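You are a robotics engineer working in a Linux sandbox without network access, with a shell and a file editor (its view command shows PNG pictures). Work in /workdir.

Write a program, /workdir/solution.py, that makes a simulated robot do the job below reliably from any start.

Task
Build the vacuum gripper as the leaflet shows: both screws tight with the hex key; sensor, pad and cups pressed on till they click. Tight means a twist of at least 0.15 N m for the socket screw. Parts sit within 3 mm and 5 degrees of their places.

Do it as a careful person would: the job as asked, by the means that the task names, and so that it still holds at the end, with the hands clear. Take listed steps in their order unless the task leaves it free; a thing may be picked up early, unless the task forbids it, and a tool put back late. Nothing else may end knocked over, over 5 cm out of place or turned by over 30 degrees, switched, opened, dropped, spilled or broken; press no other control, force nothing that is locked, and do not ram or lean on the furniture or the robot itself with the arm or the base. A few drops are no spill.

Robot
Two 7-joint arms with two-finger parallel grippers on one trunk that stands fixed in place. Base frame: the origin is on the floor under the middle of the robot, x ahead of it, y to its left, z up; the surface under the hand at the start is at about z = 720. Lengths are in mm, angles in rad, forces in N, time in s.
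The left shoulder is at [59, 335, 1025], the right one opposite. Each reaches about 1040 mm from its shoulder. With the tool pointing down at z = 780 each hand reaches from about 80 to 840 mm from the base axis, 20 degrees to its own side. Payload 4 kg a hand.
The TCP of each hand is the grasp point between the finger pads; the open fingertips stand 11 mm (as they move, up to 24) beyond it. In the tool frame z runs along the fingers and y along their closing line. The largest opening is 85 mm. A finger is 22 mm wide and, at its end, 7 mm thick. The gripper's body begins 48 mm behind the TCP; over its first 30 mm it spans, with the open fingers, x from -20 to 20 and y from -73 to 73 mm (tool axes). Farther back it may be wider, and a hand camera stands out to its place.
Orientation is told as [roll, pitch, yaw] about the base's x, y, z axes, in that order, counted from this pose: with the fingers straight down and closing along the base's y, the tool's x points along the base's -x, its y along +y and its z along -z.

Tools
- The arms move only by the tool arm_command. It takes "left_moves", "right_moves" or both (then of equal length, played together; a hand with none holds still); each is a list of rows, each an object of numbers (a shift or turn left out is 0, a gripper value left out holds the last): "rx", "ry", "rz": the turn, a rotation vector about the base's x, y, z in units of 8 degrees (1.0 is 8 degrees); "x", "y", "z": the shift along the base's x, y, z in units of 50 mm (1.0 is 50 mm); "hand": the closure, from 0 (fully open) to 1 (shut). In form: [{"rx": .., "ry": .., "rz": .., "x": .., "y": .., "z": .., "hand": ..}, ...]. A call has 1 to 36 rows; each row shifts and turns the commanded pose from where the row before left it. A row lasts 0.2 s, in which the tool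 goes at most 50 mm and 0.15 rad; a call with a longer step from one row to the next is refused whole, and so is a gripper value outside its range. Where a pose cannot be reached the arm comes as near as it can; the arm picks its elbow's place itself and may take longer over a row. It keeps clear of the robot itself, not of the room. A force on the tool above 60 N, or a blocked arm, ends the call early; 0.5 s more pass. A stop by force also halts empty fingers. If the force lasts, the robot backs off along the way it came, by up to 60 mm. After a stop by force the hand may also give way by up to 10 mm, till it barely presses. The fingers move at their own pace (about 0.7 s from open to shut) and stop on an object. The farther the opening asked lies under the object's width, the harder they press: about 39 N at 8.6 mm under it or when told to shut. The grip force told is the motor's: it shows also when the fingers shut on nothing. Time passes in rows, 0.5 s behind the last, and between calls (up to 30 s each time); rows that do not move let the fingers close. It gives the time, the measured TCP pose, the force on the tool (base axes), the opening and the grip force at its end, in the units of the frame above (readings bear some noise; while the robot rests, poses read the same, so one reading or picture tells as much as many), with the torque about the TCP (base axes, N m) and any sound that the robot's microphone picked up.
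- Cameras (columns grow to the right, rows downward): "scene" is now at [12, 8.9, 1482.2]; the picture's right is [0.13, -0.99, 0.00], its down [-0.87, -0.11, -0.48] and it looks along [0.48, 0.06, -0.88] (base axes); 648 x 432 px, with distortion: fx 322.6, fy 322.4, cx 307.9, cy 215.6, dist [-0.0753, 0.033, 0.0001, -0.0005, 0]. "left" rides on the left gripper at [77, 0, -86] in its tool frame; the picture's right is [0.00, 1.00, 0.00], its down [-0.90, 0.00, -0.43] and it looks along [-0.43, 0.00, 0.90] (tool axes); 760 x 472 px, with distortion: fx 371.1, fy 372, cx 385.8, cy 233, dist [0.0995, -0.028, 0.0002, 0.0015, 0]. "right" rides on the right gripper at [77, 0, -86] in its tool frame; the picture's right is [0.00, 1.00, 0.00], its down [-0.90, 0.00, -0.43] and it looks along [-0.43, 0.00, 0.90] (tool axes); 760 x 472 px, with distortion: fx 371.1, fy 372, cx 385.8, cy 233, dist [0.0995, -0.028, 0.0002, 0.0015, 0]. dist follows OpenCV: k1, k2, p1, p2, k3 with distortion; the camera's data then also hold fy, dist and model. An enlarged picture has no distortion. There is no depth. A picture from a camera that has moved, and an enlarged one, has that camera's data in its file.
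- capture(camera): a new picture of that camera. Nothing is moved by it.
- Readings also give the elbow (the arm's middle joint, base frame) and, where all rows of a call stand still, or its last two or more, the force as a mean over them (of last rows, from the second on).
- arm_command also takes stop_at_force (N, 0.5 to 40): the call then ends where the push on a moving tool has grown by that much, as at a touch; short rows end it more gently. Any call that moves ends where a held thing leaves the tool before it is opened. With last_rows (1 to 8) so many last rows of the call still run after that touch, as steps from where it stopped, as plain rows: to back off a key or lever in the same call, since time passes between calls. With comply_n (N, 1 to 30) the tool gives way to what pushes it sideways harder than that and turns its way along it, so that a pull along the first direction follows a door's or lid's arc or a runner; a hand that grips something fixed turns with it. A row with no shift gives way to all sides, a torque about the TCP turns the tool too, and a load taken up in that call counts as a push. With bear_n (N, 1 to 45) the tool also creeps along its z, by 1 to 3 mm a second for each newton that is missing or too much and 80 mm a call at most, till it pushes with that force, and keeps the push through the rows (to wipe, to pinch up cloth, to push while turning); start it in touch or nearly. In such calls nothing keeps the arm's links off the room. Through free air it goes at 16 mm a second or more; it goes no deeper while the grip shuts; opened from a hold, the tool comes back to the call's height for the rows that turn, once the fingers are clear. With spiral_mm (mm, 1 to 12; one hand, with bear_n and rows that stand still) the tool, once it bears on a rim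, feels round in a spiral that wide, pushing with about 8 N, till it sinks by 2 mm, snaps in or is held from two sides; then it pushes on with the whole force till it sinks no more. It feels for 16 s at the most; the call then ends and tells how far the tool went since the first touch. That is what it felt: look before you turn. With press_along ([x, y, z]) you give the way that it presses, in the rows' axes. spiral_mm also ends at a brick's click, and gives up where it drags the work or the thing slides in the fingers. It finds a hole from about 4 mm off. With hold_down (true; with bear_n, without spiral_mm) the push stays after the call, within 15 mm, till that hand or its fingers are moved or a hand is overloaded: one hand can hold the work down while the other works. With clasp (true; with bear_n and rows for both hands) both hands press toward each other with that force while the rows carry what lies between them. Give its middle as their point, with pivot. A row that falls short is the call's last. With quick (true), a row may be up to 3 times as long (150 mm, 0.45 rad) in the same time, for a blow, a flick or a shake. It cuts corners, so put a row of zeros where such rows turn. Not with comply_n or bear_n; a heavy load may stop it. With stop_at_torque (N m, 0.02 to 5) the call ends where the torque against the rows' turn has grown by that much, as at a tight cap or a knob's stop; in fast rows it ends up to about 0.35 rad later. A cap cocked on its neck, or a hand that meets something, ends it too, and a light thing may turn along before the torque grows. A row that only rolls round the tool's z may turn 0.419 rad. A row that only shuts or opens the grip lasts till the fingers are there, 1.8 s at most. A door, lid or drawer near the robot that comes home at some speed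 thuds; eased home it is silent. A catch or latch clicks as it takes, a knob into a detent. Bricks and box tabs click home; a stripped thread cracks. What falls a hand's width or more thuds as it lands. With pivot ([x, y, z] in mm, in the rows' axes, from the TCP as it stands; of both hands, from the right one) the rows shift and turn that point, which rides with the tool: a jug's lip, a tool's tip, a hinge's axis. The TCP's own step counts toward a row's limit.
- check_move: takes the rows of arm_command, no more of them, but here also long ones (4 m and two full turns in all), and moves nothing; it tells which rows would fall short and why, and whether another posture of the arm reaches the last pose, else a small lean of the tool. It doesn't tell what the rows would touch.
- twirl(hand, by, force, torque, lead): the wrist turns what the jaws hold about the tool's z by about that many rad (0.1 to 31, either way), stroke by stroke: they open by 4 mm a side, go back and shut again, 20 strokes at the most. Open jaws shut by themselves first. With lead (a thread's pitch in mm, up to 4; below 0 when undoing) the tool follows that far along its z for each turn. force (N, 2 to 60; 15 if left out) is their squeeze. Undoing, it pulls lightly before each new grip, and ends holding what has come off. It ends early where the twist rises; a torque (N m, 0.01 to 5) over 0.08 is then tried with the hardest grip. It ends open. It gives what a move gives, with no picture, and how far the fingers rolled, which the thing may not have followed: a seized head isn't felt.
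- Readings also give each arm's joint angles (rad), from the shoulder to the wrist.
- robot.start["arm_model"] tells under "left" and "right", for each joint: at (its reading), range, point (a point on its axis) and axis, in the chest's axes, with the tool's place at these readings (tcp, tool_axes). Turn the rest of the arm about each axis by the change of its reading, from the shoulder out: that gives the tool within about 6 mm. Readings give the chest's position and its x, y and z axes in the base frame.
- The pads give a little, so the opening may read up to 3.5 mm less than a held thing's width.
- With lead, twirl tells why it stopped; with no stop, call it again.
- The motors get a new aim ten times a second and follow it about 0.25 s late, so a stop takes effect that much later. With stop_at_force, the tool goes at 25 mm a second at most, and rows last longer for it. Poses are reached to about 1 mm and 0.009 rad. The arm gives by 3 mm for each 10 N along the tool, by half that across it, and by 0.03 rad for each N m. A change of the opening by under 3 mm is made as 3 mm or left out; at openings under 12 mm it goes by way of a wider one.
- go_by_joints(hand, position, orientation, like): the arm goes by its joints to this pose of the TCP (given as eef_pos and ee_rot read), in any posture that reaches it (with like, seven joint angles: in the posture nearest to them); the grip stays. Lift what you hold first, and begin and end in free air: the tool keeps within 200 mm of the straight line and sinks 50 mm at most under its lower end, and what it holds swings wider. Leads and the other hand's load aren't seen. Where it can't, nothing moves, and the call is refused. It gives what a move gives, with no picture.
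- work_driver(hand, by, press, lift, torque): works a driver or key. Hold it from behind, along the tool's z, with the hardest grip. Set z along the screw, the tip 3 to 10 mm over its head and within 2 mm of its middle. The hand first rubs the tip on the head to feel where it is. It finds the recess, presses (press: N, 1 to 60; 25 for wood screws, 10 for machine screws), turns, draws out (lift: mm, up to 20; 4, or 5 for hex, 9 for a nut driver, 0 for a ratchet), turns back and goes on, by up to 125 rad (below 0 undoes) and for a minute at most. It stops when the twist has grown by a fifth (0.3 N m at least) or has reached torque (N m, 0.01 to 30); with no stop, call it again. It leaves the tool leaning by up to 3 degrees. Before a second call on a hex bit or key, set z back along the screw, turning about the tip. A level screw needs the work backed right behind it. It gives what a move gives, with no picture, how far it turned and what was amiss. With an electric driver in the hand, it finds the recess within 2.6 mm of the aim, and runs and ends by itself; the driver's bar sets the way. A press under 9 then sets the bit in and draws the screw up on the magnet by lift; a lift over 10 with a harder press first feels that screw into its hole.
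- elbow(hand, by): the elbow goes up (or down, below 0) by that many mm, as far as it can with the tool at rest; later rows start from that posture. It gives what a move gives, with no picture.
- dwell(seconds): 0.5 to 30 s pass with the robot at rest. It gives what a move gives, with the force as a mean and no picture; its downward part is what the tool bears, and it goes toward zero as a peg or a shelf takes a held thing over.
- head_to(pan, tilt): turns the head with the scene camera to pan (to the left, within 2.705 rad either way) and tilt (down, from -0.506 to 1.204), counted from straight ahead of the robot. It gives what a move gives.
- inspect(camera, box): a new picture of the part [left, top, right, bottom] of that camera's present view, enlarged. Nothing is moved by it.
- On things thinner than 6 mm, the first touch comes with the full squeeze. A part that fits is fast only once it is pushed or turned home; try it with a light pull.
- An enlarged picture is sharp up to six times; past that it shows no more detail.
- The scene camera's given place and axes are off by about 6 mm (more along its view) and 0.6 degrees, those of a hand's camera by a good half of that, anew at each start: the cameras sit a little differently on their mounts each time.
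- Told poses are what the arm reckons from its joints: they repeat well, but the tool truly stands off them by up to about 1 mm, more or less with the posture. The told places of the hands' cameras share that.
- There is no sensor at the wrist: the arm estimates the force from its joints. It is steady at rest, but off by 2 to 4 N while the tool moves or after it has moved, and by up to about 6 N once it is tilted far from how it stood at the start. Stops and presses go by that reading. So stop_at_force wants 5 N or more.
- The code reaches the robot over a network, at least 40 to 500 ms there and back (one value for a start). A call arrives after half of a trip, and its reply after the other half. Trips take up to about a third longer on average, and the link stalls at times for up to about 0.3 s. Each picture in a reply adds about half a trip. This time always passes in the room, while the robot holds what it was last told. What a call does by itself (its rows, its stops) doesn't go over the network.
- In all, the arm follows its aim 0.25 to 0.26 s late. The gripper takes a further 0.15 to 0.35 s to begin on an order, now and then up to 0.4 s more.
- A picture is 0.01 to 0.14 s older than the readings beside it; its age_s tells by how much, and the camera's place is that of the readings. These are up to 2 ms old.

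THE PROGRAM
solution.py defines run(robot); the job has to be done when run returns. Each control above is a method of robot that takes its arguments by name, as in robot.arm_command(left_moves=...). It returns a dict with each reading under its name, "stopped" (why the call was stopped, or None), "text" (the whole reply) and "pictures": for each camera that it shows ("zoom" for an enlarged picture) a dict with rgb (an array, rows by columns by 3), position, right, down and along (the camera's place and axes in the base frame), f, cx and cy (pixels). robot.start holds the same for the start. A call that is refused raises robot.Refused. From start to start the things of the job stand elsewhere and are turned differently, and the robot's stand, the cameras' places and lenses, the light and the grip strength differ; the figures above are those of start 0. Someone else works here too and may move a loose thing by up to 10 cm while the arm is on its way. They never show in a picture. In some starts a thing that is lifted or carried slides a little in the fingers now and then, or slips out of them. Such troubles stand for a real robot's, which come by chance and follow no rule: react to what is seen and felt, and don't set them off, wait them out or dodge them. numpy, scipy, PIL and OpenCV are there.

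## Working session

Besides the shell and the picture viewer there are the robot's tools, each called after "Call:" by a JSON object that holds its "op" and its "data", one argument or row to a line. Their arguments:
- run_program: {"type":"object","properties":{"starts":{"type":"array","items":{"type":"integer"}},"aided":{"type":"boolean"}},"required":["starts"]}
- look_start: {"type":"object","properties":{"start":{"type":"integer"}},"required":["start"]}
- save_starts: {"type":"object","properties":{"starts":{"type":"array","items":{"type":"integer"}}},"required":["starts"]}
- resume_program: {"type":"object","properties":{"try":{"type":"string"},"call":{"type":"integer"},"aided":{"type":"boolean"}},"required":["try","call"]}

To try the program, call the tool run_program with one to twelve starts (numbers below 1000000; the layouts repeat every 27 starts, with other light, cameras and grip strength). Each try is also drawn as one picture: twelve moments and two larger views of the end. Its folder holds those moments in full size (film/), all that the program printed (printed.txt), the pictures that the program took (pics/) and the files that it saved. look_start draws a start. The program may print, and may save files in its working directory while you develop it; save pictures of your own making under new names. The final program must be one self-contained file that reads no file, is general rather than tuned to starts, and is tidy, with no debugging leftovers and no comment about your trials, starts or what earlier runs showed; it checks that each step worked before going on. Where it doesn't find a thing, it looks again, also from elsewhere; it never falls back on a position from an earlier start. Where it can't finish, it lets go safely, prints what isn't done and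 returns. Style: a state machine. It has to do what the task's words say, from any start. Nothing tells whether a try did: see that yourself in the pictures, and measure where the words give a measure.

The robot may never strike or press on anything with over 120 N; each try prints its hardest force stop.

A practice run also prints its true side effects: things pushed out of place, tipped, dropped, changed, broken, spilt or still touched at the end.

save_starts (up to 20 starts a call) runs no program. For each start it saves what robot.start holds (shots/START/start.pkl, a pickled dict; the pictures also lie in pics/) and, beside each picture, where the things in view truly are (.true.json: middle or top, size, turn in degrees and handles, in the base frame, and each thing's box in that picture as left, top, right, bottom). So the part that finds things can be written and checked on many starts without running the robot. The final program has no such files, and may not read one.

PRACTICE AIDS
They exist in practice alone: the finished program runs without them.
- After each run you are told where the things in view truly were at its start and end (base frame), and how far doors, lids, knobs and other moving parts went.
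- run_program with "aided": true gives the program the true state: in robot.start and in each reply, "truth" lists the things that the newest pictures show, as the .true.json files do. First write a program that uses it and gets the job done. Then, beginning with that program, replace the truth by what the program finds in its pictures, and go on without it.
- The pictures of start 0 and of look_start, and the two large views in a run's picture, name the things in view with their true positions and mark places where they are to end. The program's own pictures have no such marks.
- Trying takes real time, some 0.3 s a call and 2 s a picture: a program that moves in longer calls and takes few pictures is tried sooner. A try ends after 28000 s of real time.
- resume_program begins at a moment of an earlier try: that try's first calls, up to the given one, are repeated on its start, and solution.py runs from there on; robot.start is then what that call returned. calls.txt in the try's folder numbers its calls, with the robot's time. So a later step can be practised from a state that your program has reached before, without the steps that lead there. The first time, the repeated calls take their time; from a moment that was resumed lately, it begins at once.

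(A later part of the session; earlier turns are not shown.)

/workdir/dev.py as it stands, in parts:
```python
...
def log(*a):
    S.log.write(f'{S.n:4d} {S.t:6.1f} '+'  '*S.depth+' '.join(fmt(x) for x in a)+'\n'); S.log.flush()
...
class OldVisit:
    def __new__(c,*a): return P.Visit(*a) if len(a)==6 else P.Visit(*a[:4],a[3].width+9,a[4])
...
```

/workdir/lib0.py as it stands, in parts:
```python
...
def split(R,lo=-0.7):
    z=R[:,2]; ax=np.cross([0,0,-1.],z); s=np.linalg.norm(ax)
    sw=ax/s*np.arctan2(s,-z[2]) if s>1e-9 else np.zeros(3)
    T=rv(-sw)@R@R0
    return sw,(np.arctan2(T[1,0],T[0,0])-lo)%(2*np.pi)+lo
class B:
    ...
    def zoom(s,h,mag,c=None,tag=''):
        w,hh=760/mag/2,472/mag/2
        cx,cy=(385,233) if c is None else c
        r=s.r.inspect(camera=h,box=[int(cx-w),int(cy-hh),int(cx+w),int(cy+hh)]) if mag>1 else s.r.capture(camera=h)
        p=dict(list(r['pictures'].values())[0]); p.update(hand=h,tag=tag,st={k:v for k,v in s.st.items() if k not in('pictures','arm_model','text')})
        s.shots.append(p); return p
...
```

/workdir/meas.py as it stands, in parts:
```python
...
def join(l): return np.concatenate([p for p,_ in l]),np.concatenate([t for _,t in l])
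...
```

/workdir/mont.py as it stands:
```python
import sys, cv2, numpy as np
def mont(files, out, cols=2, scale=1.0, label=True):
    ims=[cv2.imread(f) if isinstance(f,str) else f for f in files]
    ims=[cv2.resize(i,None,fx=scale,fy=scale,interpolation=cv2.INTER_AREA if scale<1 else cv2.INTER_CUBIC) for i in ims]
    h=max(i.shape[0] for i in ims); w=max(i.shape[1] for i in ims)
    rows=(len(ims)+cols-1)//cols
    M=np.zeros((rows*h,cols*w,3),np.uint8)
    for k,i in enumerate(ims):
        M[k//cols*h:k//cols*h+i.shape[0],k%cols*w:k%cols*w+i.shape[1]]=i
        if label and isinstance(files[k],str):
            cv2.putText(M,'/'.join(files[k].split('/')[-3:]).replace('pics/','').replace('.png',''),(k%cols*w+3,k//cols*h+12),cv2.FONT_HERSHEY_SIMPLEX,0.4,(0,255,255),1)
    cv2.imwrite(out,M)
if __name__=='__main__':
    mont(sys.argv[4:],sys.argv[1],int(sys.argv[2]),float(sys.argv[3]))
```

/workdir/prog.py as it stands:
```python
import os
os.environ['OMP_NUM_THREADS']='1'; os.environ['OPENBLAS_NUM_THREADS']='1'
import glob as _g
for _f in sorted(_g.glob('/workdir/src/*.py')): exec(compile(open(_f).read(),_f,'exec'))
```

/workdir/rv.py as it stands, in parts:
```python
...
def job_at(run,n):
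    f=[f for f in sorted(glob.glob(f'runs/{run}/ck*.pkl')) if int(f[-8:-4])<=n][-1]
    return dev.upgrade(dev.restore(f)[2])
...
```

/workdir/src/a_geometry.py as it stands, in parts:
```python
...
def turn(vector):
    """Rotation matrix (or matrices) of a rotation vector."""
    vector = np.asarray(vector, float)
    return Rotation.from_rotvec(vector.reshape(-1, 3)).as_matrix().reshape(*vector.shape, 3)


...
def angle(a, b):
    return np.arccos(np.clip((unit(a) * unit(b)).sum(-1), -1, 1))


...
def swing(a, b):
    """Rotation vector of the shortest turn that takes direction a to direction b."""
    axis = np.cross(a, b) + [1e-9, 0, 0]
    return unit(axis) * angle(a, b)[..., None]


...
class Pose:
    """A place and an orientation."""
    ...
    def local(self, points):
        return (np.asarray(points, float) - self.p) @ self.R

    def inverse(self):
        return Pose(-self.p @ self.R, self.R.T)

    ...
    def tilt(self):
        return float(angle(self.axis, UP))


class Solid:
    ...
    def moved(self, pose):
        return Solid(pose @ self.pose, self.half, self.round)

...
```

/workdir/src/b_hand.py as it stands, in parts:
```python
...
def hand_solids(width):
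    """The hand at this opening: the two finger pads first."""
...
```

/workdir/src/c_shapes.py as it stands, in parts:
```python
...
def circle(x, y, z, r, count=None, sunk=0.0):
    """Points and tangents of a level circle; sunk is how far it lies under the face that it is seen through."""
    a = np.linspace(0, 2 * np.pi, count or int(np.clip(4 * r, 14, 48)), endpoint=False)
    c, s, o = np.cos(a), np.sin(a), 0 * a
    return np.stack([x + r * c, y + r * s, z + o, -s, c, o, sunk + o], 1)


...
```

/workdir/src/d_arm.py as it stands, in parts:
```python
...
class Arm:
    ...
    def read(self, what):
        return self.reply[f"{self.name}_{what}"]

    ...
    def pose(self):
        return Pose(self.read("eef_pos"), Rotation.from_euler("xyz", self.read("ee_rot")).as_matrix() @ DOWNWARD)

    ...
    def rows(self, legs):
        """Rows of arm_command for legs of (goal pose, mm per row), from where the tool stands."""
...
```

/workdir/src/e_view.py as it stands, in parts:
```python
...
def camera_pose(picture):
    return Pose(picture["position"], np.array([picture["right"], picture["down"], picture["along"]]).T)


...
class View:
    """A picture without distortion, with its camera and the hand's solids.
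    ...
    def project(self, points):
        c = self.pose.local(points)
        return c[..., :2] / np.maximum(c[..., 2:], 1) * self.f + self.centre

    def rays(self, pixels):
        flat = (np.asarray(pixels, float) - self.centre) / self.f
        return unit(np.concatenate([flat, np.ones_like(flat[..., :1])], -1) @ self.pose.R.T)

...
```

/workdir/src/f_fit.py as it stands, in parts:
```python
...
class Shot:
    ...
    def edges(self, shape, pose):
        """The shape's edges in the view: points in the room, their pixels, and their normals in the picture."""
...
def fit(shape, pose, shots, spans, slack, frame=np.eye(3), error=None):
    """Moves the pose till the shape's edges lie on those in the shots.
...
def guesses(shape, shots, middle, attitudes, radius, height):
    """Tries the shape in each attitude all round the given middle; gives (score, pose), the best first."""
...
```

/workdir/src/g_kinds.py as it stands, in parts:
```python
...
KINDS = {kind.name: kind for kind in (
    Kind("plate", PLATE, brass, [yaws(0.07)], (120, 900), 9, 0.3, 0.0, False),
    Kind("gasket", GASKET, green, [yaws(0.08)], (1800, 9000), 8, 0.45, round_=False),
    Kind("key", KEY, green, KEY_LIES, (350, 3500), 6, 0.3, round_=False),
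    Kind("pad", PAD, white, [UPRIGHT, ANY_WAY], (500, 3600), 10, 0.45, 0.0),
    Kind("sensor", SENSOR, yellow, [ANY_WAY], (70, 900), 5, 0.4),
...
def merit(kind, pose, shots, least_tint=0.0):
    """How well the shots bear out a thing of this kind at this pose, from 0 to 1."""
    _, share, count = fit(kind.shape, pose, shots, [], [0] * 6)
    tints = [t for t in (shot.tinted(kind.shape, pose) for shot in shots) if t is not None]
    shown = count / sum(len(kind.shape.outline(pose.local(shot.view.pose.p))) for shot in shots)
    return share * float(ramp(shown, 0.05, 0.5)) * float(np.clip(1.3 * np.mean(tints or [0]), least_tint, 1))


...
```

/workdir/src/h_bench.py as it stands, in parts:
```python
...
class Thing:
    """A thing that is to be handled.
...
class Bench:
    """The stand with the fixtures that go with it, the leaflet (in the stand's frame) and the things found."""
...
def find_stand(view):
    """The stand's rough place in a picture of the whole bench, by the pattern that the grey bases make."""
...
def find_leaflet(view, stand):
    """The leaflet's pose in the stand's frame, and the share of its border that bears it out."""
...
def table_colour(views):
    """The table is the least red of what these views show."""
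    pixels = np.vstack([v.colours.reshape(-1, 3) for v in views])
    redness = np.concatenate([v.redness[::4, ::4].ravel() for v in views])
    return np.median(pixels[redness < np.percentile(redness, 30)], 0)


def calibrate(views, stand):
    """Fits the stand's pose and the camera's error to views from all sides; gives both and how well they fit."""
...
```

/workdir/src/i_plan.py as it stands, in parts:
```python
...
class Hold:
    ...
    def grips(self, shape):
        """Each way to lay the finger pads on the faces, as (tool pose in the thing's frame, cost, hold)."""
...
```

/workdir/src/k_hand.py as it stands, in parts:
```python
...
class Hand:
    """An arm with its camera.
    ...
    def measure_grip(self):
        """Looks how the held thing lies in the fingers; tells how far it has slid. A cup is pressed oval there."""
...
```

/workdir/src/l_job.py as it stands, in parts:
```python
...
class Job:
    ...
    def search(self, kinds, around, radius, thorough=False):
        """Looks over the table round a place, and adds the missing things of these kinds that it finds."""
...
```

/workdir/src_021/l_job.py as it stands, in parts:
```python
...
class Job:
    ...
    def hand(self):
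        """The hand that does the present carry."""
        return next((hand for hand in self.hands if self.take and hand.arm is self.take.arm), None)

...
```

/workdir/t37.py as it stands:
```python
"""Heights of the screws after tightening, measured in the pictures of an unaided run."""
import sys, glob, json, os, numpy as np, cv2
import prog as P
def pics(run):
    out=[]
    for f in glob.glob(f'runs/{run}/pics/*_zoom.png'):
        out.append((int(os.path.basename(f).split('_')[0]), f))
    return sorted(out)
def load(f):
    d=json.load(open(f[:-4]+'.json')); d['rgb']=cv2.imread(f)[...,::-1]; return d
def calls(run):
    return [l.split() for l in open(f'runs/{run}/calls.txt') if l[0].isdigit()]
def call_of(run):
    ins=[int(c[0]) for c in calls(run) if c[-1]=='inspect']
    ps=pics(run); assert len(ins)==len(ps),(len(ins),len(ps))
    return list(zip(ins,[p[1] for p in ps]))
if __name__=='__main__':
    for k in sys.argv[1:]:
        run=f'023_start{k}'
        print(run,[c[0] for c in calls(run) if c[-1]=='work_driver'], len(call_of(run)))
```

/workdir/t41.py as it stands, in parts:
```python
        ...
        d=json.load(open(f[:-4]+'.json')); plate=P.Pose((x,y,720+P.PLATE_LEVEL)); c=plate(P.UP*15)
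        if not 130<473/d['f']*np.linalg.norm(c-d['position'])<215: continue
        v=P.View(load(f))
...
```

View /workdir/v/b.png

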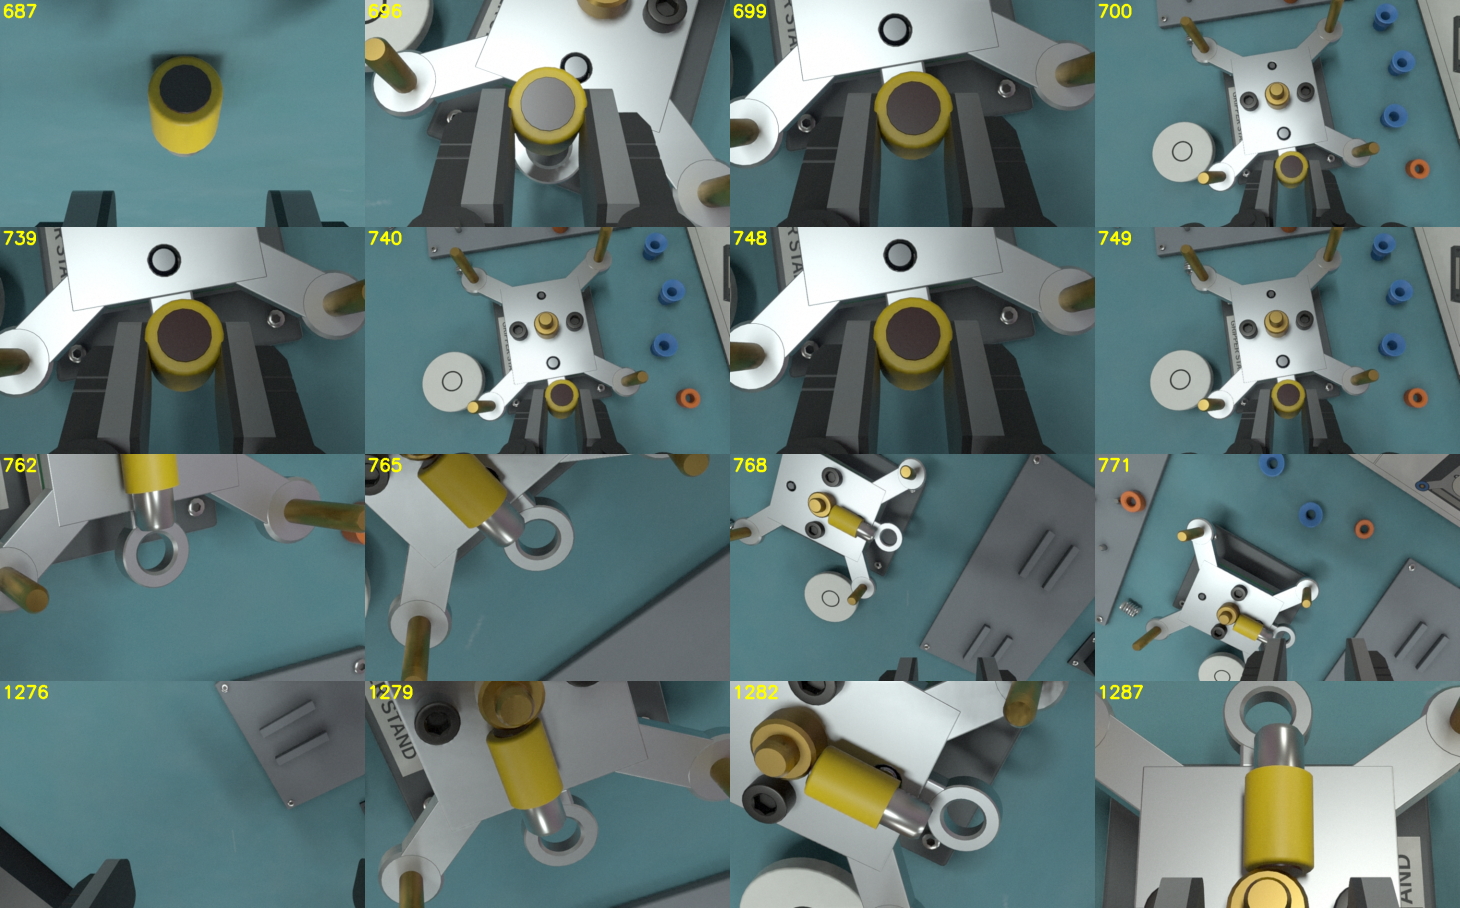

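```bash
cd /workdir; sed -n '749,763p' runs/024_start4036/calls.txt | tr '\n' ';'; python3 - <<'E'
from t37 import *
from mont import mont
ims=[]
L=dict(call_of('024_start4036'))
def add(f,t):
    im=cv2.imread(f)[60:400,210:550]; im=cv2.resize(np.uint8(255*(im/255.)**0.6),None,fx=1.15,fy=1.15); cv2.putText(im,t,(5,25),0,0.8,(0,255,255),2); ims.append(im)
for n in (696,699,708,748): add(L[n],f'4036:{n}')
run='024_start135009'; last=max(int(c[0]) for c in calls(run) if c[-1]=='work_driver')
M=[(n,f) for n,f in call_of(run) if last<n<last+260]
print(); print([(n,[round(x) for x in json.load(open(f[:-4]+'.json'))['position'][:2]]) for n,f in M])
mont(ims,'v/b.png',4,1)
E
```

```text
749 1666.0 s inspect;750 1667.7 s arm_command;751 1668.7 s arm_command;752 1669.6 s arm_command;753 1671.1 s arm_command;754 1672.2 s arm_command;755 1673.3 s dwell;756 1675.7 s arm_command;757 1676.8 s arm_command;758 1678.0 s arm_command;759 1679.3 s arm_command;760 1681.0 s arm_command;761 1682.0 s dwell;762 1682.1 s inspect;763 1684.1 s arm_command;
[(663, [561, -76]), (674, [720, -506]), (677, [569, -354]), (681, [741, 82]), (689, [504, 140]), (695, [524, 191]), (698, [414, 80]), (701, [556, 104]), (710, [651, -60]), (713, [645, -80]), (714, [645, -80]), (721, [643, -80]), (722, [643, -80]), (730, [645, -80]), (731, [645, -80]), (739, [643, -75]), (740, [643, -75]), (748, [644, -77]), (749, [644, -77]), (757, [642, -78]), (758, [642, -78]), (766, [644, -75]), (767, [644, -75]), (780, [737, -139]), (783, [587, -179]), (786, [629, -180]), (789, [682, -200]), (792, [576, -80]), (795, [637, -21]), (798, [659, -89]), (801, [657, -214]), (804, [808, -174]), (807, [765, -188]), (817, [487, 230]), (824, [510, 136]), (827, [469, 285]), (830, [560, 273]), (841, [640, -58]), (842, [640, -58]), (848,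 [633, -30]), (876, [694, 356]), (883, [695, -60]), (884, [695, -60]), (893, [691, -57])]
```

View /workdir/v/b.png

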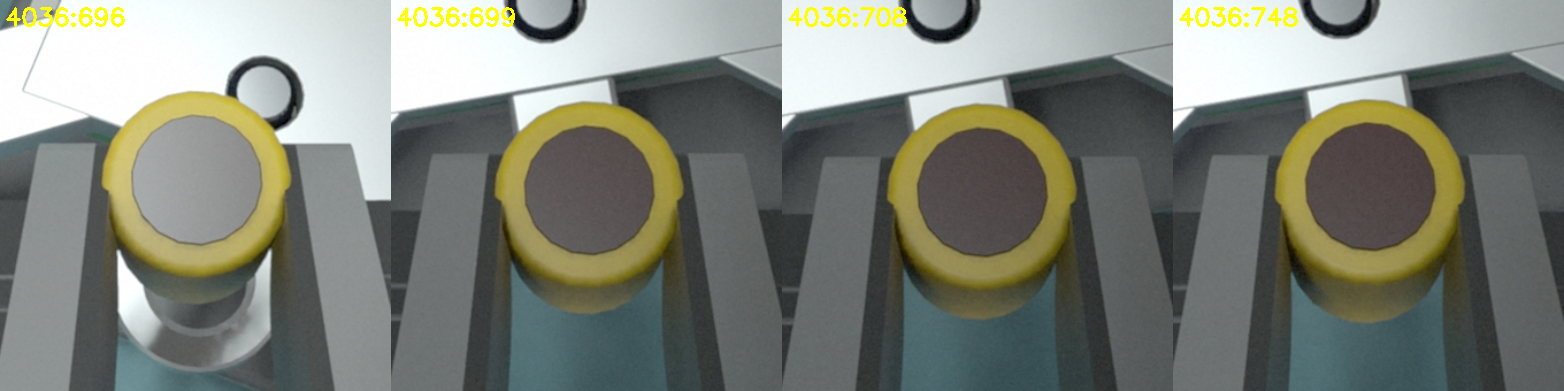

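```bash
cd /workdir && cat > rp.py <<'E'
"""Offline replay helpers for unaided runs: bench, calibration, views with the hand."""
from t37 import *
import pickle
class Run:
    def __init__(s,run):
        s.run=run; s.L=call_of(run); s.F=dict(s.L)
        d0={c:json.load(open(f'runs/{run}/pics/000_{c}.json')) for c in ('left','right')}
        v=P.View(load(s.L[0][1])); st=P.find_stand(v); lf,_=P.find_leaflet(v,st)
        s.cal={}
        for h,sl in (('right',slice(1,7)),('left',slice(7,13))):
            vs=[P.View(load(f)) for n,f in s.L[sl]]
            tb=P.table_colour(vs); st,err,share=P.calibrate(vs,st); s.cal[h]=(st,err,tb)
        s.bench=P.Bench(st,lf)
        s.mount=P.Pose((77,0,-86),np.array([[0,1,0],[-np.cos(.445),0,-np.sin(.445)],[-np.sin(.445),0,np.cos(.445)]]).T)
    def view(s,n,h,opening=85,shrink=1):
        d=load(s.F[n]); tool=P.camera_pose(d)@s.mount.inverse(); st,err,tb=s.cal[h]
        return P.View(d,err,[x.moved(tool) for x in P.hand_solids(opening)[:8]],shrink,tb),tool
def get(run):
    f=f'runs/{run}/rp.pkl'
    return Run(run)
E
cat > t42.py <<'E'
from rp import *
from mont import mont
np.set_printoptions(precision=1,suppress=True)
ims=[]
for run,ns in (('024_start4036',(696,699,708,748)),('024_start135009',(710,713,721,766))):
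  R=get(run); kind=P.KINDS['sensor']; sh=kind.shape
  for n in ns:
    v,tool=R.view(n,'right',15,2); cl=tool.R[:,1]
    mid0=v.pose.p+v.rays(v.size/2)*1; 
    # middle: on the centre ray, nearest to the finger tips
    ray=v.rays(v.size/2); c=v.pose.p+ray*((tool((0,0,24))-v.pose.p)@ray)
    shots=kind.shots([v],c,[]); out=[]
    for a in np.arange(-0.4,0.41,0.05):
        Rm=P.turn(a*cl); g=P.guesses(sh,shots,c,[Rm],10,12)[0][1]
        p=P.fit(sh,g,shots,[2]+P.SPANS,[2,2,2,0,0,0])[0]
        out.append((P.merit(kind,p,shots),a,p))
    print(run[9:],n,'lean %.0f'%np.degrees(P.angle(tool.axis,-P.UP)),'sight-vs-vertical %.0f'%np.degrees(P.angle(ray,-P.UP)),' '.join('%.0f:%.2f'%(np.degrees(a),m) for m,a,p in out))
    m,a,p=max(out,key=lambda o:o[0]); print('    best origin in tool',tool.local(p.p),'tip xy off ring',(p.p-R.cal['right'][0]((0,-53,0)))[:2])
    im=np.uint8(255*(cv2.imread(R.F[n])/255.)**0.6)
    for q in shots[0].edges(sh,p)[1]: cv2.circle(im,tuple(np.int32(q*2+1)),1,(0,0,255),-1)
    im=im[60:400,210:550].copy(); cv2.putText(im,f'{run[9:]}:{n} {np.degrees(a):.0f}',(5,25),0,0.7,(0,255,255),2); ims.append(im)
mont(ims,'v/b.png',4,1)
E
python3 t42.py
```

```text
4036 696 lean 45 sight-vs-vertical 11 -23:0.12 -20:0.20 -17:0.31 -14:0.36 -11:0.18 -9:0.30 -6:0.51 -3:0.50 -0:0.51 3:0.65 6:0.61 9:0.39 11:0.82 14:0.67 17:0.65 20:0.24 23:0.26
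    best origin in tool [-6.6  0.2 40.3] tip xy off ring [-2.1  5.2]
4036 699 lean 34 sight-vs-vertical 1 -23:0.38 -20:0.37 -17:0.35 -14:0.28 -11:0.51 -9:0.38 -6:0.64 -3:0.77 -0:0.68 3:0.50 6:0.73 9:0.61 11:0.18 14:0.28 17:0.28 20:0.22 23:0.18
    best origin in tool [-8.6  0.1 39.9] tip xy off ring [ 0.4 -1.8]
4036 708 lean 34 sight-vs-vertical 1 -23:0.26 -20:0.48 -17:0.47 -14:0.48 -11:0.72 -9:0.38 -6:0.59 -3:0.82 -0:0.82 3:0.51 6:0.77 9:0.57 11:0.43 14:0.35 17:0.26 20:0.40 23:0.25
    best origin in tool [-8.9  0.1 40.8] tip xy off ring [ 0.3 -1.8]
4036 748 lean 35 sight-vs-vertical 2 -23:0.43 -20:0.53 -17:0.46 -14:0.45 -11:0.37 -9:0.45 -6:0.63 -3:0.73 -0:0.72 3:0.86 6:0.68 9:0.60 11:0.50 14:0.39 17:0.28 20:0.28 23:0.22
    best origin in tool [-7.6 -0.1 44.9] tip xy off ring [-0.9  1. ]
135009 710 lean 45 sight-vs-vertical 9 -23:0.18 -20:0.25 -17:0.27 -14:0.29 -11:0.31 -9:0.36 -6:0.36 -3:0.45 -0:0.53 3:0.61 6:0.52 9:0.43 11:0.32 14:0.46 17:0.73 20:0.50 23:0.43
    best origin in tool [-2.4  2.4 33.8] tip xy off ring [-2.3 -4.5]
135009 713 lean 33 sight-vs-vertical 1 -23:0.34 -20:0.34 -17:0.49 -14:0.55 -11:0.43 -9:0.42 -6:0.36 -3:0.78 -0:0.27 3:0.31 6:0.69 9:0.33 11:0.44 14:0.22 17:0.33 20:0.16 23:0.14
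    best origin in tool [-9.1  2.6 36. ] tip xy off ring [-3.4  7.2]
135009 721 lean 33 sight-vs-vertical 1 -23:0.34 -20:0.47 -17:0.55 -14:0.46 -11:0.37 -9:0.76 -6:0.73 -3:0.80 -0:0.28 3:0.95 6:0.53 9:0.15 11:0.39 14:0.30 17:0.25 20:0.23 23:0.19
    best origin in tool [-3.1  2.6 33.2] tip xy off ring [-4.   4.5]
135009 766 lean 34 sight-vs-vertical 1 -23:0.42 -20:0.42 -17:0.37 -14:0.66 -11:0.60 -9:0.37 -6:0.46 -3:0.64 -0:0.59 3:0.75 6:0.61 9:0.54 11:0.35 14:0.30 17:0.20 20:0.32 23:0.32
    best origin in tool [-5.7  2.3 38.5] tip xy off ring [-2.1  5. ]
```

View /workdir/v/b.png

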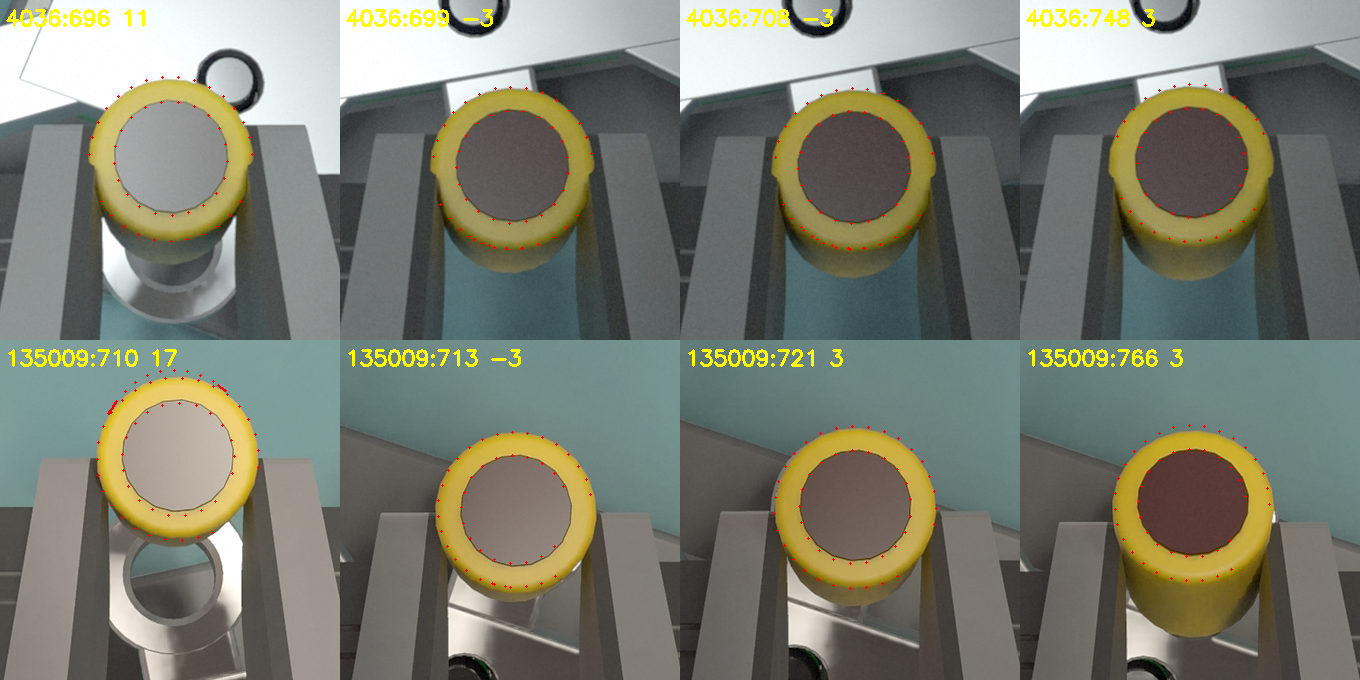

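```bash
cd /workdir; grep -h "measure_grip" runs/022_start31/log.txt | head -2 | cut -c1-200; python3 - <<'E'
import glob,re,collections
C=collections.Counter(); rows=[]
for f in sorted(glob.glob('runs/02[12]_*/log.txt')+glob.glob('runs/018_*/log.txt')):
    L=open(f).read().split('\n'); kind=None
    for i,l in enumerate(L):
        m=re.search(r' pick [LR] (\w+)',l) or re.search(r'insert [LR] (\w+)',l)
        if m: kind=m[1]
        m=re.search(r'measure_grip (\S+) -> (\S+) (<.*?>)(.*)',l)
        if m:
            try: d=float(m[2])
            except: continue
            C[kind,'all']+=1
            if d>3: C[kind,'big']+=1; rows.append((kind,f[5:-8],l.split()[0],m[2],m[3],m[4][:70]))
print(sorted(C.items()))
for r in sorted(rows):
    if r[0] in('sensor','screw'): print(*r)
E
ls runs/022_start31/pics | wc -l; cat rv.py
```

```text
 597  983.4       measure_grip R -> 0.28 <0.0 0.1 12.7 t180@29 y0> gasket[595.5 -29.7 801.4] op76.00 err[0.5 0.3 0.4] tilt0 
 617 1014.3       measure_grip R -> 0.52 <-6.3 0.4 27.4 t162@0 y-180> collar[405.4 170.6 760.5] op17.60 err[0.4 0.6 0.5] tilt3 
[(('collar', 'all'), 147), (('collar', 'big'), 1), (('cup', 'all'), 211), (('cup', 'big'), 2), (('gasket', 'all'), 37), (('pad', 'all'), 33), (('plate', 'all'), 36), (('plate', 'big'), 1), (('screw', 'all'), 156), (('sensor', 'all'), 51), (('sensor', 'big'), 1), (('spring', 'all'), 172)]
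sensor 021_start39 577 8.94 <-4.8 0.2 44.1 t147@1 y-180>  sensor[ 595.4 -139.2  817.6] op16.10 err[0.4 0.8 2.6] tilt10 
646
"""Reload pictures of a run as views."""
import glob,pickle,os,re,json,numpy as np,cv2,prog as P,dev
def job_at(run,n):
    f=[f for f in sorted(glob.glob(f'runs/{run}/ck*.pkl')) if int(f[-8:-4])<=n][-1]
    return dev.upgrade(dev.restore(f)[2])
def view(run,n,shrink=1,job=None):
    job=job or job_at(run,n); p=pickle.load(open(f'runs/{run}/p{n:04d}.pkl','rb'))
    f=sorted(glob.glob(f'runs/{run}/pics/*zoom.png'),key=lambda f:int(os.path.basename(f).split('_')[0]))[sorted(glob.glob(f'runs/{run}/p[0-9]*.pkl')).index(f'runs/{run}/p{n:04d}.pkl')]
    p['rgb']=cv2.imread(f)[...,::-1]
    h=job.left if p['camera']=='left' else job.right; tp,tR,op=p['tool'][0]; tool=P.Pose(tp,tR)
    v=P.View(p,h.camera.error,[s.moved(tool) for s in P.hand_solids(round(op))[:8]],shrink,h.camera.table); v.n=n; v.tool=tool; v.opening=op
    return v
```

```bash
cd /workdir && cat > t43.py <<'E'
"""Collects every in-hand look (view, tool, opening, logged grip, truth) of the logged runs."""
import glob,re,pickle,os,numpy as np,prog as P,rv,cv2
out=[]
for f in sorted(glob.glob('runs/02[12]_*/log.txt')):
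    run=f[:-8].split('/')[-1]
    ps=sorted(int(os.path.basename(x)[1:5]) for x in glob.glob(f'runs/{run}/p[0-9]*.pkl'))
    if not ps: print('no pictures',run); continue
    fs=sorted(glob.glob(f'runs/{run}/pics/*zoom.png'),key=lambda f:int(os.path.basename(f).split('_')[0]))
    job=rv.job_at(run,10**4)
    for l in open(f):
        m=re.search(r'^ *(\d+).*measure_grip ([LR]) -> (\S+) <(\S+) (\S+) (\S+) t(\d+)@(\S+) y(\S+)> +(\w+)\[(.*?)\] op([\d.]+) err\[(.*?)\] tilt(\d+)',l)
        if not m: continue
        n=max(p for p in ps if p<=int(m[1])); p=pickle.load(open(f'runs/{run}/p{n:04d}.pkl','rb'))
        h=job.left if m[2]=='L' else job.right
        out.append(dict(run=run,n=n,file=fs[ps.index(n)],pic=p,error=h.camera.error,table=h.camera.table,kind=m[10],d=float(m[3]),
            origin=[float(m[i]) for i in (4,5,6)],t=float(m[7]),at=float(m[8]),y=float(m[9]),op=float(m[12]),err=[float(x) for x in m[13].split()],tilt=int(m[14]),mid=[float(x) for x in m[11].split()]))
pickle.dump(out,open('v/grips.pkl','wb')); print(len(out),out[0])
E
python3 t43.py 2>&1 | cut -c1-900; grep -n "t{\|def fmt\|def f(" -A3 dev.py | head -30; grep -n "measure_grip" -B1 -A6 dev.py | head -40
```

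```text
601 {'run': '021_start12', 'n': 256, 'file': 'runs/021_start12/pics/294_zoom.png', 'pic': {'position': array([671.7, -81.3, 894.8]), 'right': array([ 0., -1., -0.]), 'down': array([-0.9, -0. ,  0.4]), 'along': array([-0.4,  0. , -0.9]), 'f': 512.6, 'cx': 384.4, 'cy': 154.3, 'age_s': 0.03, 'tool': [(array([595.8, -81.1, 811.2]), array([[ 1.,  0.,  0.],
       [ 0., -1.,  0.],
       [ 0.,  0., -1.]]), 76.2)], 'camera': 'right'}, 'error': array([  0.6,  -0.9, -11.8,   2. ,   0.8,  -1.2]), 'table': array([ 71.5, 113.8, 119.5], dtype=float32), 'kind': 'gasket', 'd': 1.58, 'origin': [0.0, 0.5, 13.1], 't': 178.0, 'at': -6.0, 'y': -0.0, 'op': 76.2, 'err': [0.9, -0.6, -0.9], 'tilt': 1, 'mid': [595.9, -81.6, 800.1]}
11:def fmt(x):
12-    if isinstance(x,str): return x
13-    if isinstance(x,P.Pose):
14:        return f'<{x.p[0]:.1f} {x.p[1]:.1f} {x.p[2]:.1f} t{np.degrees(x.tilt):.0f}@{np.degrees(np.arctan2(x.axis[1],x.axis[0])):.0f} y{np.degrees(x.yaw):.0f}>'
15-    if isinstance(x,P.Thing): return x.kind.name+str(x.middle)
16-    if isinstance(x,(P.Kind,P.Seat,P.Arm)): return x.name
17-    if isinstance(x,P.Hand): return x.arm.name[0].upper()
--
21:    if isinstance(x,(list,tuple)): return '['+' '.join(fmt(y) for y in x)+']' if len(x)<5 else f'list{len(x)}'
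22-    if isinstance(x,P.View): return f'v{getattr(x,"n","")}'
23-    if isinstance(x,(P.Job,P.Bench)): return ''
24-    if callable(x): return x.__name__
--
55:    t=min(T,key=lambda t:np.linalg.norm(middle-t['centre'])); return f"err{middle-t['centre']} tilt{t['tilt']}"
56-class Robot:
57-    def __init__(s,robot): s._r=robot; s.start=robot.start; s.Refused=robot.Refused
58-    def __getattr__(s,name):
--
126:    trace(A,'feel',False,lambda r,a,g,*x,**k:f'at{a.pose.p} F{a.force} op{a.opening}')
127-    trace(A,'settle',False,lambda r,a,g,*x,**k:f'off{a.pose.p-g.p}')
128-    trace(A,'set_width',False,lambda r,a,w:f'op{a.opening} gf{a.read("grip_force")} F{a.force}')
129-    trace(A,'go',False,lambda r,a,*x,**k:f'q{np.array(a.read("joint angles"))}')
121-    trace(H,'locate',False,lambda r,h,kind,*a:near_truth(kind,r(kind.shape.middle)) if r else '')
122:    trace(H,'measure_grip',False,lambda r,h:fmt(h.grip)+' '+fmt(h.held)+' op'+fmt(h.arm.opening)+' '+near_truth(h.held.kind,h.held.middle))
123-    trace(H,'measure_work',False,lambda r,h:fmt(h.plate))
124-    trace(H,'pressing_pose',False); trace(H,'measure_screw',False,lambda r,h,s:fmt(h.grip))
125-    trace(H,'let_go',False,lambda r,h:'')
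126-    trace(A,'feel',False,lambda r,a,g,*x,**k:f'at{a.pose.p} F{a.force} op{a.opening}')
127-    trace(A,'settle',False,lambda r,a,g,*x,**k:f'off{a.pose.p-g.p}')
128-    trace(A,'set_width',False,lambda r,a,w:f'op{a.opening} gf{a.read("grip_force")} F{a.force}')
```

```bash
cd /workdir && cat > t44.py <<'E'
"""measure_grip on logged in-hand looks, from the logged grip and from tilted / shifted ones."""
import sys,pickle,numpy as np,cv2,prog as P,collections,types
from multiprocessing import Pool
G=pickle.load(open('v/grips.pkl','rb'))
def setup(g):
    kind=P.KINDS[g['kind']]; p=dict(g['pic']); p['rgb']=cv2.imread(g['file'])[...,::-1]
    tp,tR,op=p['tool'][0]; tool=P.Pose(tp,tR)
    v=P.View(p,g['error'],[s.moved(tool) for s in P.hand_solids(round(op))[:8]],kind.shrink,g['table'])
    t,a=np.radians(g['t']),np.radians(g['at']); axis=np.array([np.sin(t)*np.cos(a),np.sin(t)*np.sin(a),np.cos(t)])
    return kind,v,tool,op,P.Pose(g['origin'],P.turn(P.swing(P.UP,axis)))
def measure(kind,v,tool,op,grip):
    h=P.Hand.__new__(P.Hand); h.arm=types.SimpleNamespace(pose=tool,opening=op); h.check_hold=lambda:None
    h.camera=types.SimpleNamespace(shoot=lambda *a:v); h.bench=types.SimpleNamespace(screens=lambda *a:[])
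    h.held=P.Thing(kind,tool@grip); h.grip=grip; h.measure_grip(); return h.grip
def tilted(kind,grip,deg,shift=0):
    top=grip(P.UP*kind.shape.height*0.8); R=P.turn([0,np.radians(deg),0])
    return P.Pose(top+R@(grip.p-top)+[shift,0,0],R@grip.R)
CASES=((0,0),(3,.7),(-3,-.7),(10,0),(-10,0),(0,3))
def one(g):
    kind,v,tool,op,grip=setup(g); cv2.setNumThreads(1); out=[]
    for deg,s in CASES:
        r=measure(kind,v,tool,op,tilted(kind,grip,deg,s)); d=tool.R@(r.p-grip.p)
        out.append((np.hypot(*d[:2]),np.degrees(P.angle(r.axis,grip.axis))))
    return out,np.degrees(P.angle((tool@grip).axis,v.pose.p-(tool@grip)(kind.shape.middle)))
if __name__=='__main__':
  for name in sys.argv[1:]:
    L=[g for g in G if g['kind']==name and max(map(abs,g['err']))<2 and min(g['tilt'],180-g['tilt'])<5 and g['d']<3][::1 if name=='sensor' else 3]
    R=Pool(2).map(one,L); A=np.array([r[0] for r in R]); S=np.array([min(r[1],180-r[1]) for r in R])
    for lab,m in (('end-on',S<17),('oblique',S>=17)):
        if m.any(): print(f'{name:7}{lab:8}n={m.sum():3}',' | '.join(f'{c}: bad {(A[m,i,0]>1.5).sum()} med {np.median(A[m,i,0]):.1f}' for i,c in enumerate(CASES)),flush=True)
E
time python3 t44.py sensor screw collar cup spring pad
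```

```text
sensor end-on  n= 18 (0, 0): bad 0 med 0.1 | (3, 0.7): bad 5 med 0.5 | (-3, -0.7): bad 0 med 0.3 | (10, 0): bad 18 med 5.5 | (-10, 0): bad 18 med 6.0 | (0, 3): bad 15 med 6.1
sensor oblique n=  3 (0, 0): bad 0 med 0.3 | (3, 0.7): bad 3 med 1.9 | (-3, -0.7): bad 2 med 1.5 | (10, 0): bad 3 med 4.3 | (-10, 0): bad 3 med 4.0 | (0, 3): bad 1 med 0.8
screw  end-on  n=  8 (0, 0): bad 0 med 0.1 | (3, 0.7): bad 5 med 1.6 | (-3, -0.7): bad 1 med 1.1 | (10, 0): bad 8 med 4.2 | (-10, 0): bad 5 med 3.6 | (0, 3): bad 2 med 0.3
screw  oblique n=  5 (0, 0): bad 0 med 0.2 | (3, 0.7): bad 0 med 1.1 | (-3, -0.7): bad 2 med 1.4 | (10, 0): bad 4 med 4.2 | (-10, 0): bad 5 med 4.2 | (0, 3): bad 2 med 1.5
collar end-on  n=  3 (0, 0): bad 0 med 0.1 | (3, 0.7): bad 0 med 0.3 | (-3, -0.7): bad 0 med 0.5 | (10, 0): bad 0 med 1.2 | (-10, 0): bad 1 med 1.2 | (0, 3): bad 0 med 0.2
collar oblique n= 31 (0, 0): bad 0 med 0.1 | (3, 0.7): bad 0 med 0.5 | (-3, -0.7): bad 0 med 0.6 | (10, 0): bad 0 med 0.9 | (-10, 0): bad 0 med 1.0 | (0, 3): bad 0 med 0.4
cup    end-on  n=  2 (0, 0): bad 0 med 0.1 | (3, 0.7): bad 0 med 0.9 | (-3, -0.7): bad 0 med 0.9 | (10, 0): bad 2 med 2.9 | (-10, 0): bad 2 med 3.6 | (0, 3): bad 0 med 0.2
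cup    oblique n= 23 (0, 0): bad 0 med 0.1 | (3, 0.7): bad 0 med 0.6 | (-3, -0.7): bad 0 med 0.5 | (10, 0): bad 16 med 1.6 | (-10, 0): bad 18 med 2.3 | (0, 3): bad 6 med 1.0
spring end-on  n=  1 (0, 0): bad 0 med 0.2 | (3, 0.7): bad 0 med 0.2 | (-3, -0.7): bad 0 med 0.5 | (10, 0): bad 1 med 2.8 | (-10, 0): bad 1 med 3.1 | (0, 3): bad 1 med 1.9
spring oblique n= 33 (0, 0): bad 2 med 0.2 | (3, 0.7): bad 4 med 0.9 | (-3, -0.7): bad 3 med 0.9 | (10, 0): bad 29 med 2.7 | (-10, 0): bad 26 med 2.0 | (0, 3): bad 24 med 2.4
pad    end-on  n=  1 (0, 0): bad 0 med 0.1 | (3, 0.7): bad 0 med 0.1 | (-3, -0.7): bad 0 med 0.2 | (10, 0): bad 1 med 3.7 | (-10, 0): bad 1 med 2.2 | (0, 3): bad 0 med 0.1
pad    oblique n=  7 (0, 0): bad 0 med 0.1 | (3, 0.7): bad 0 med 0.6 | (-3, -0.7): bad 0 med 0.5 | (10, 0): bad 2 med 1.3 | (-10, 0): bad 0 med 0.3 | (0, 3): bad 0 med 1.4
real	0m33.974s
user	0m58.084s
sys	0m1.245s
```

```bash
cd /workdir; cat > t45.py <<'E'
from t44 import *
from mont import mont
ims=[]
for name,k in (('sensor',6),('screw',6),('cup',3),('spring',3)):
    L=[g for g in G if g['kind']==name and max(map(abs,g['err']))<2 and g['mid'][2]>790 and g['d']<3]
    for g in L[::max(1,len(L)//k)][:k]:
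        kind,v,tool,op,grip=setup(g); pose=tool@grip; c=pose(kind.shape.middle); s=kind.shots([v],c,[])[0]
        im=np.uint8(255*(cv2.imread(g['file'])/255.)**0.6); t=cv2.resize(s.tint,im.shape[1::-1])
        for q in s.edges(kind.shape,pose)[1]: cv2.circle(im,tuple(np.int32(q*2+1)),2,(0,0,255),-1)
        u,w=np.int32(v.project(c)*2); h=150
        def crop(x): return cv2.resize(cv2.copyMakeBorder(x,h,h,h,h,0)[w:w+2*h,u+25:u+2*h-25],None,fx=.68,fy=.68,interpolation=cv2.INTER_AREA)
        a=crop(im); cv2.putText(a,'%.2f'%P.merit(kind,pose,[s],P.GLARE if name=='screw' else 0),(2,16),0,.55,(0,255,255),2)
        ims.append(np.vstack([a,crop(cv2.cvtColor(np.uint8(t*255),cv2.COLOR_GRAY2BGR))]))
mont(ims,'v/b.png',9,1)
E
python3 t45.py
```

```text
(no output)
```

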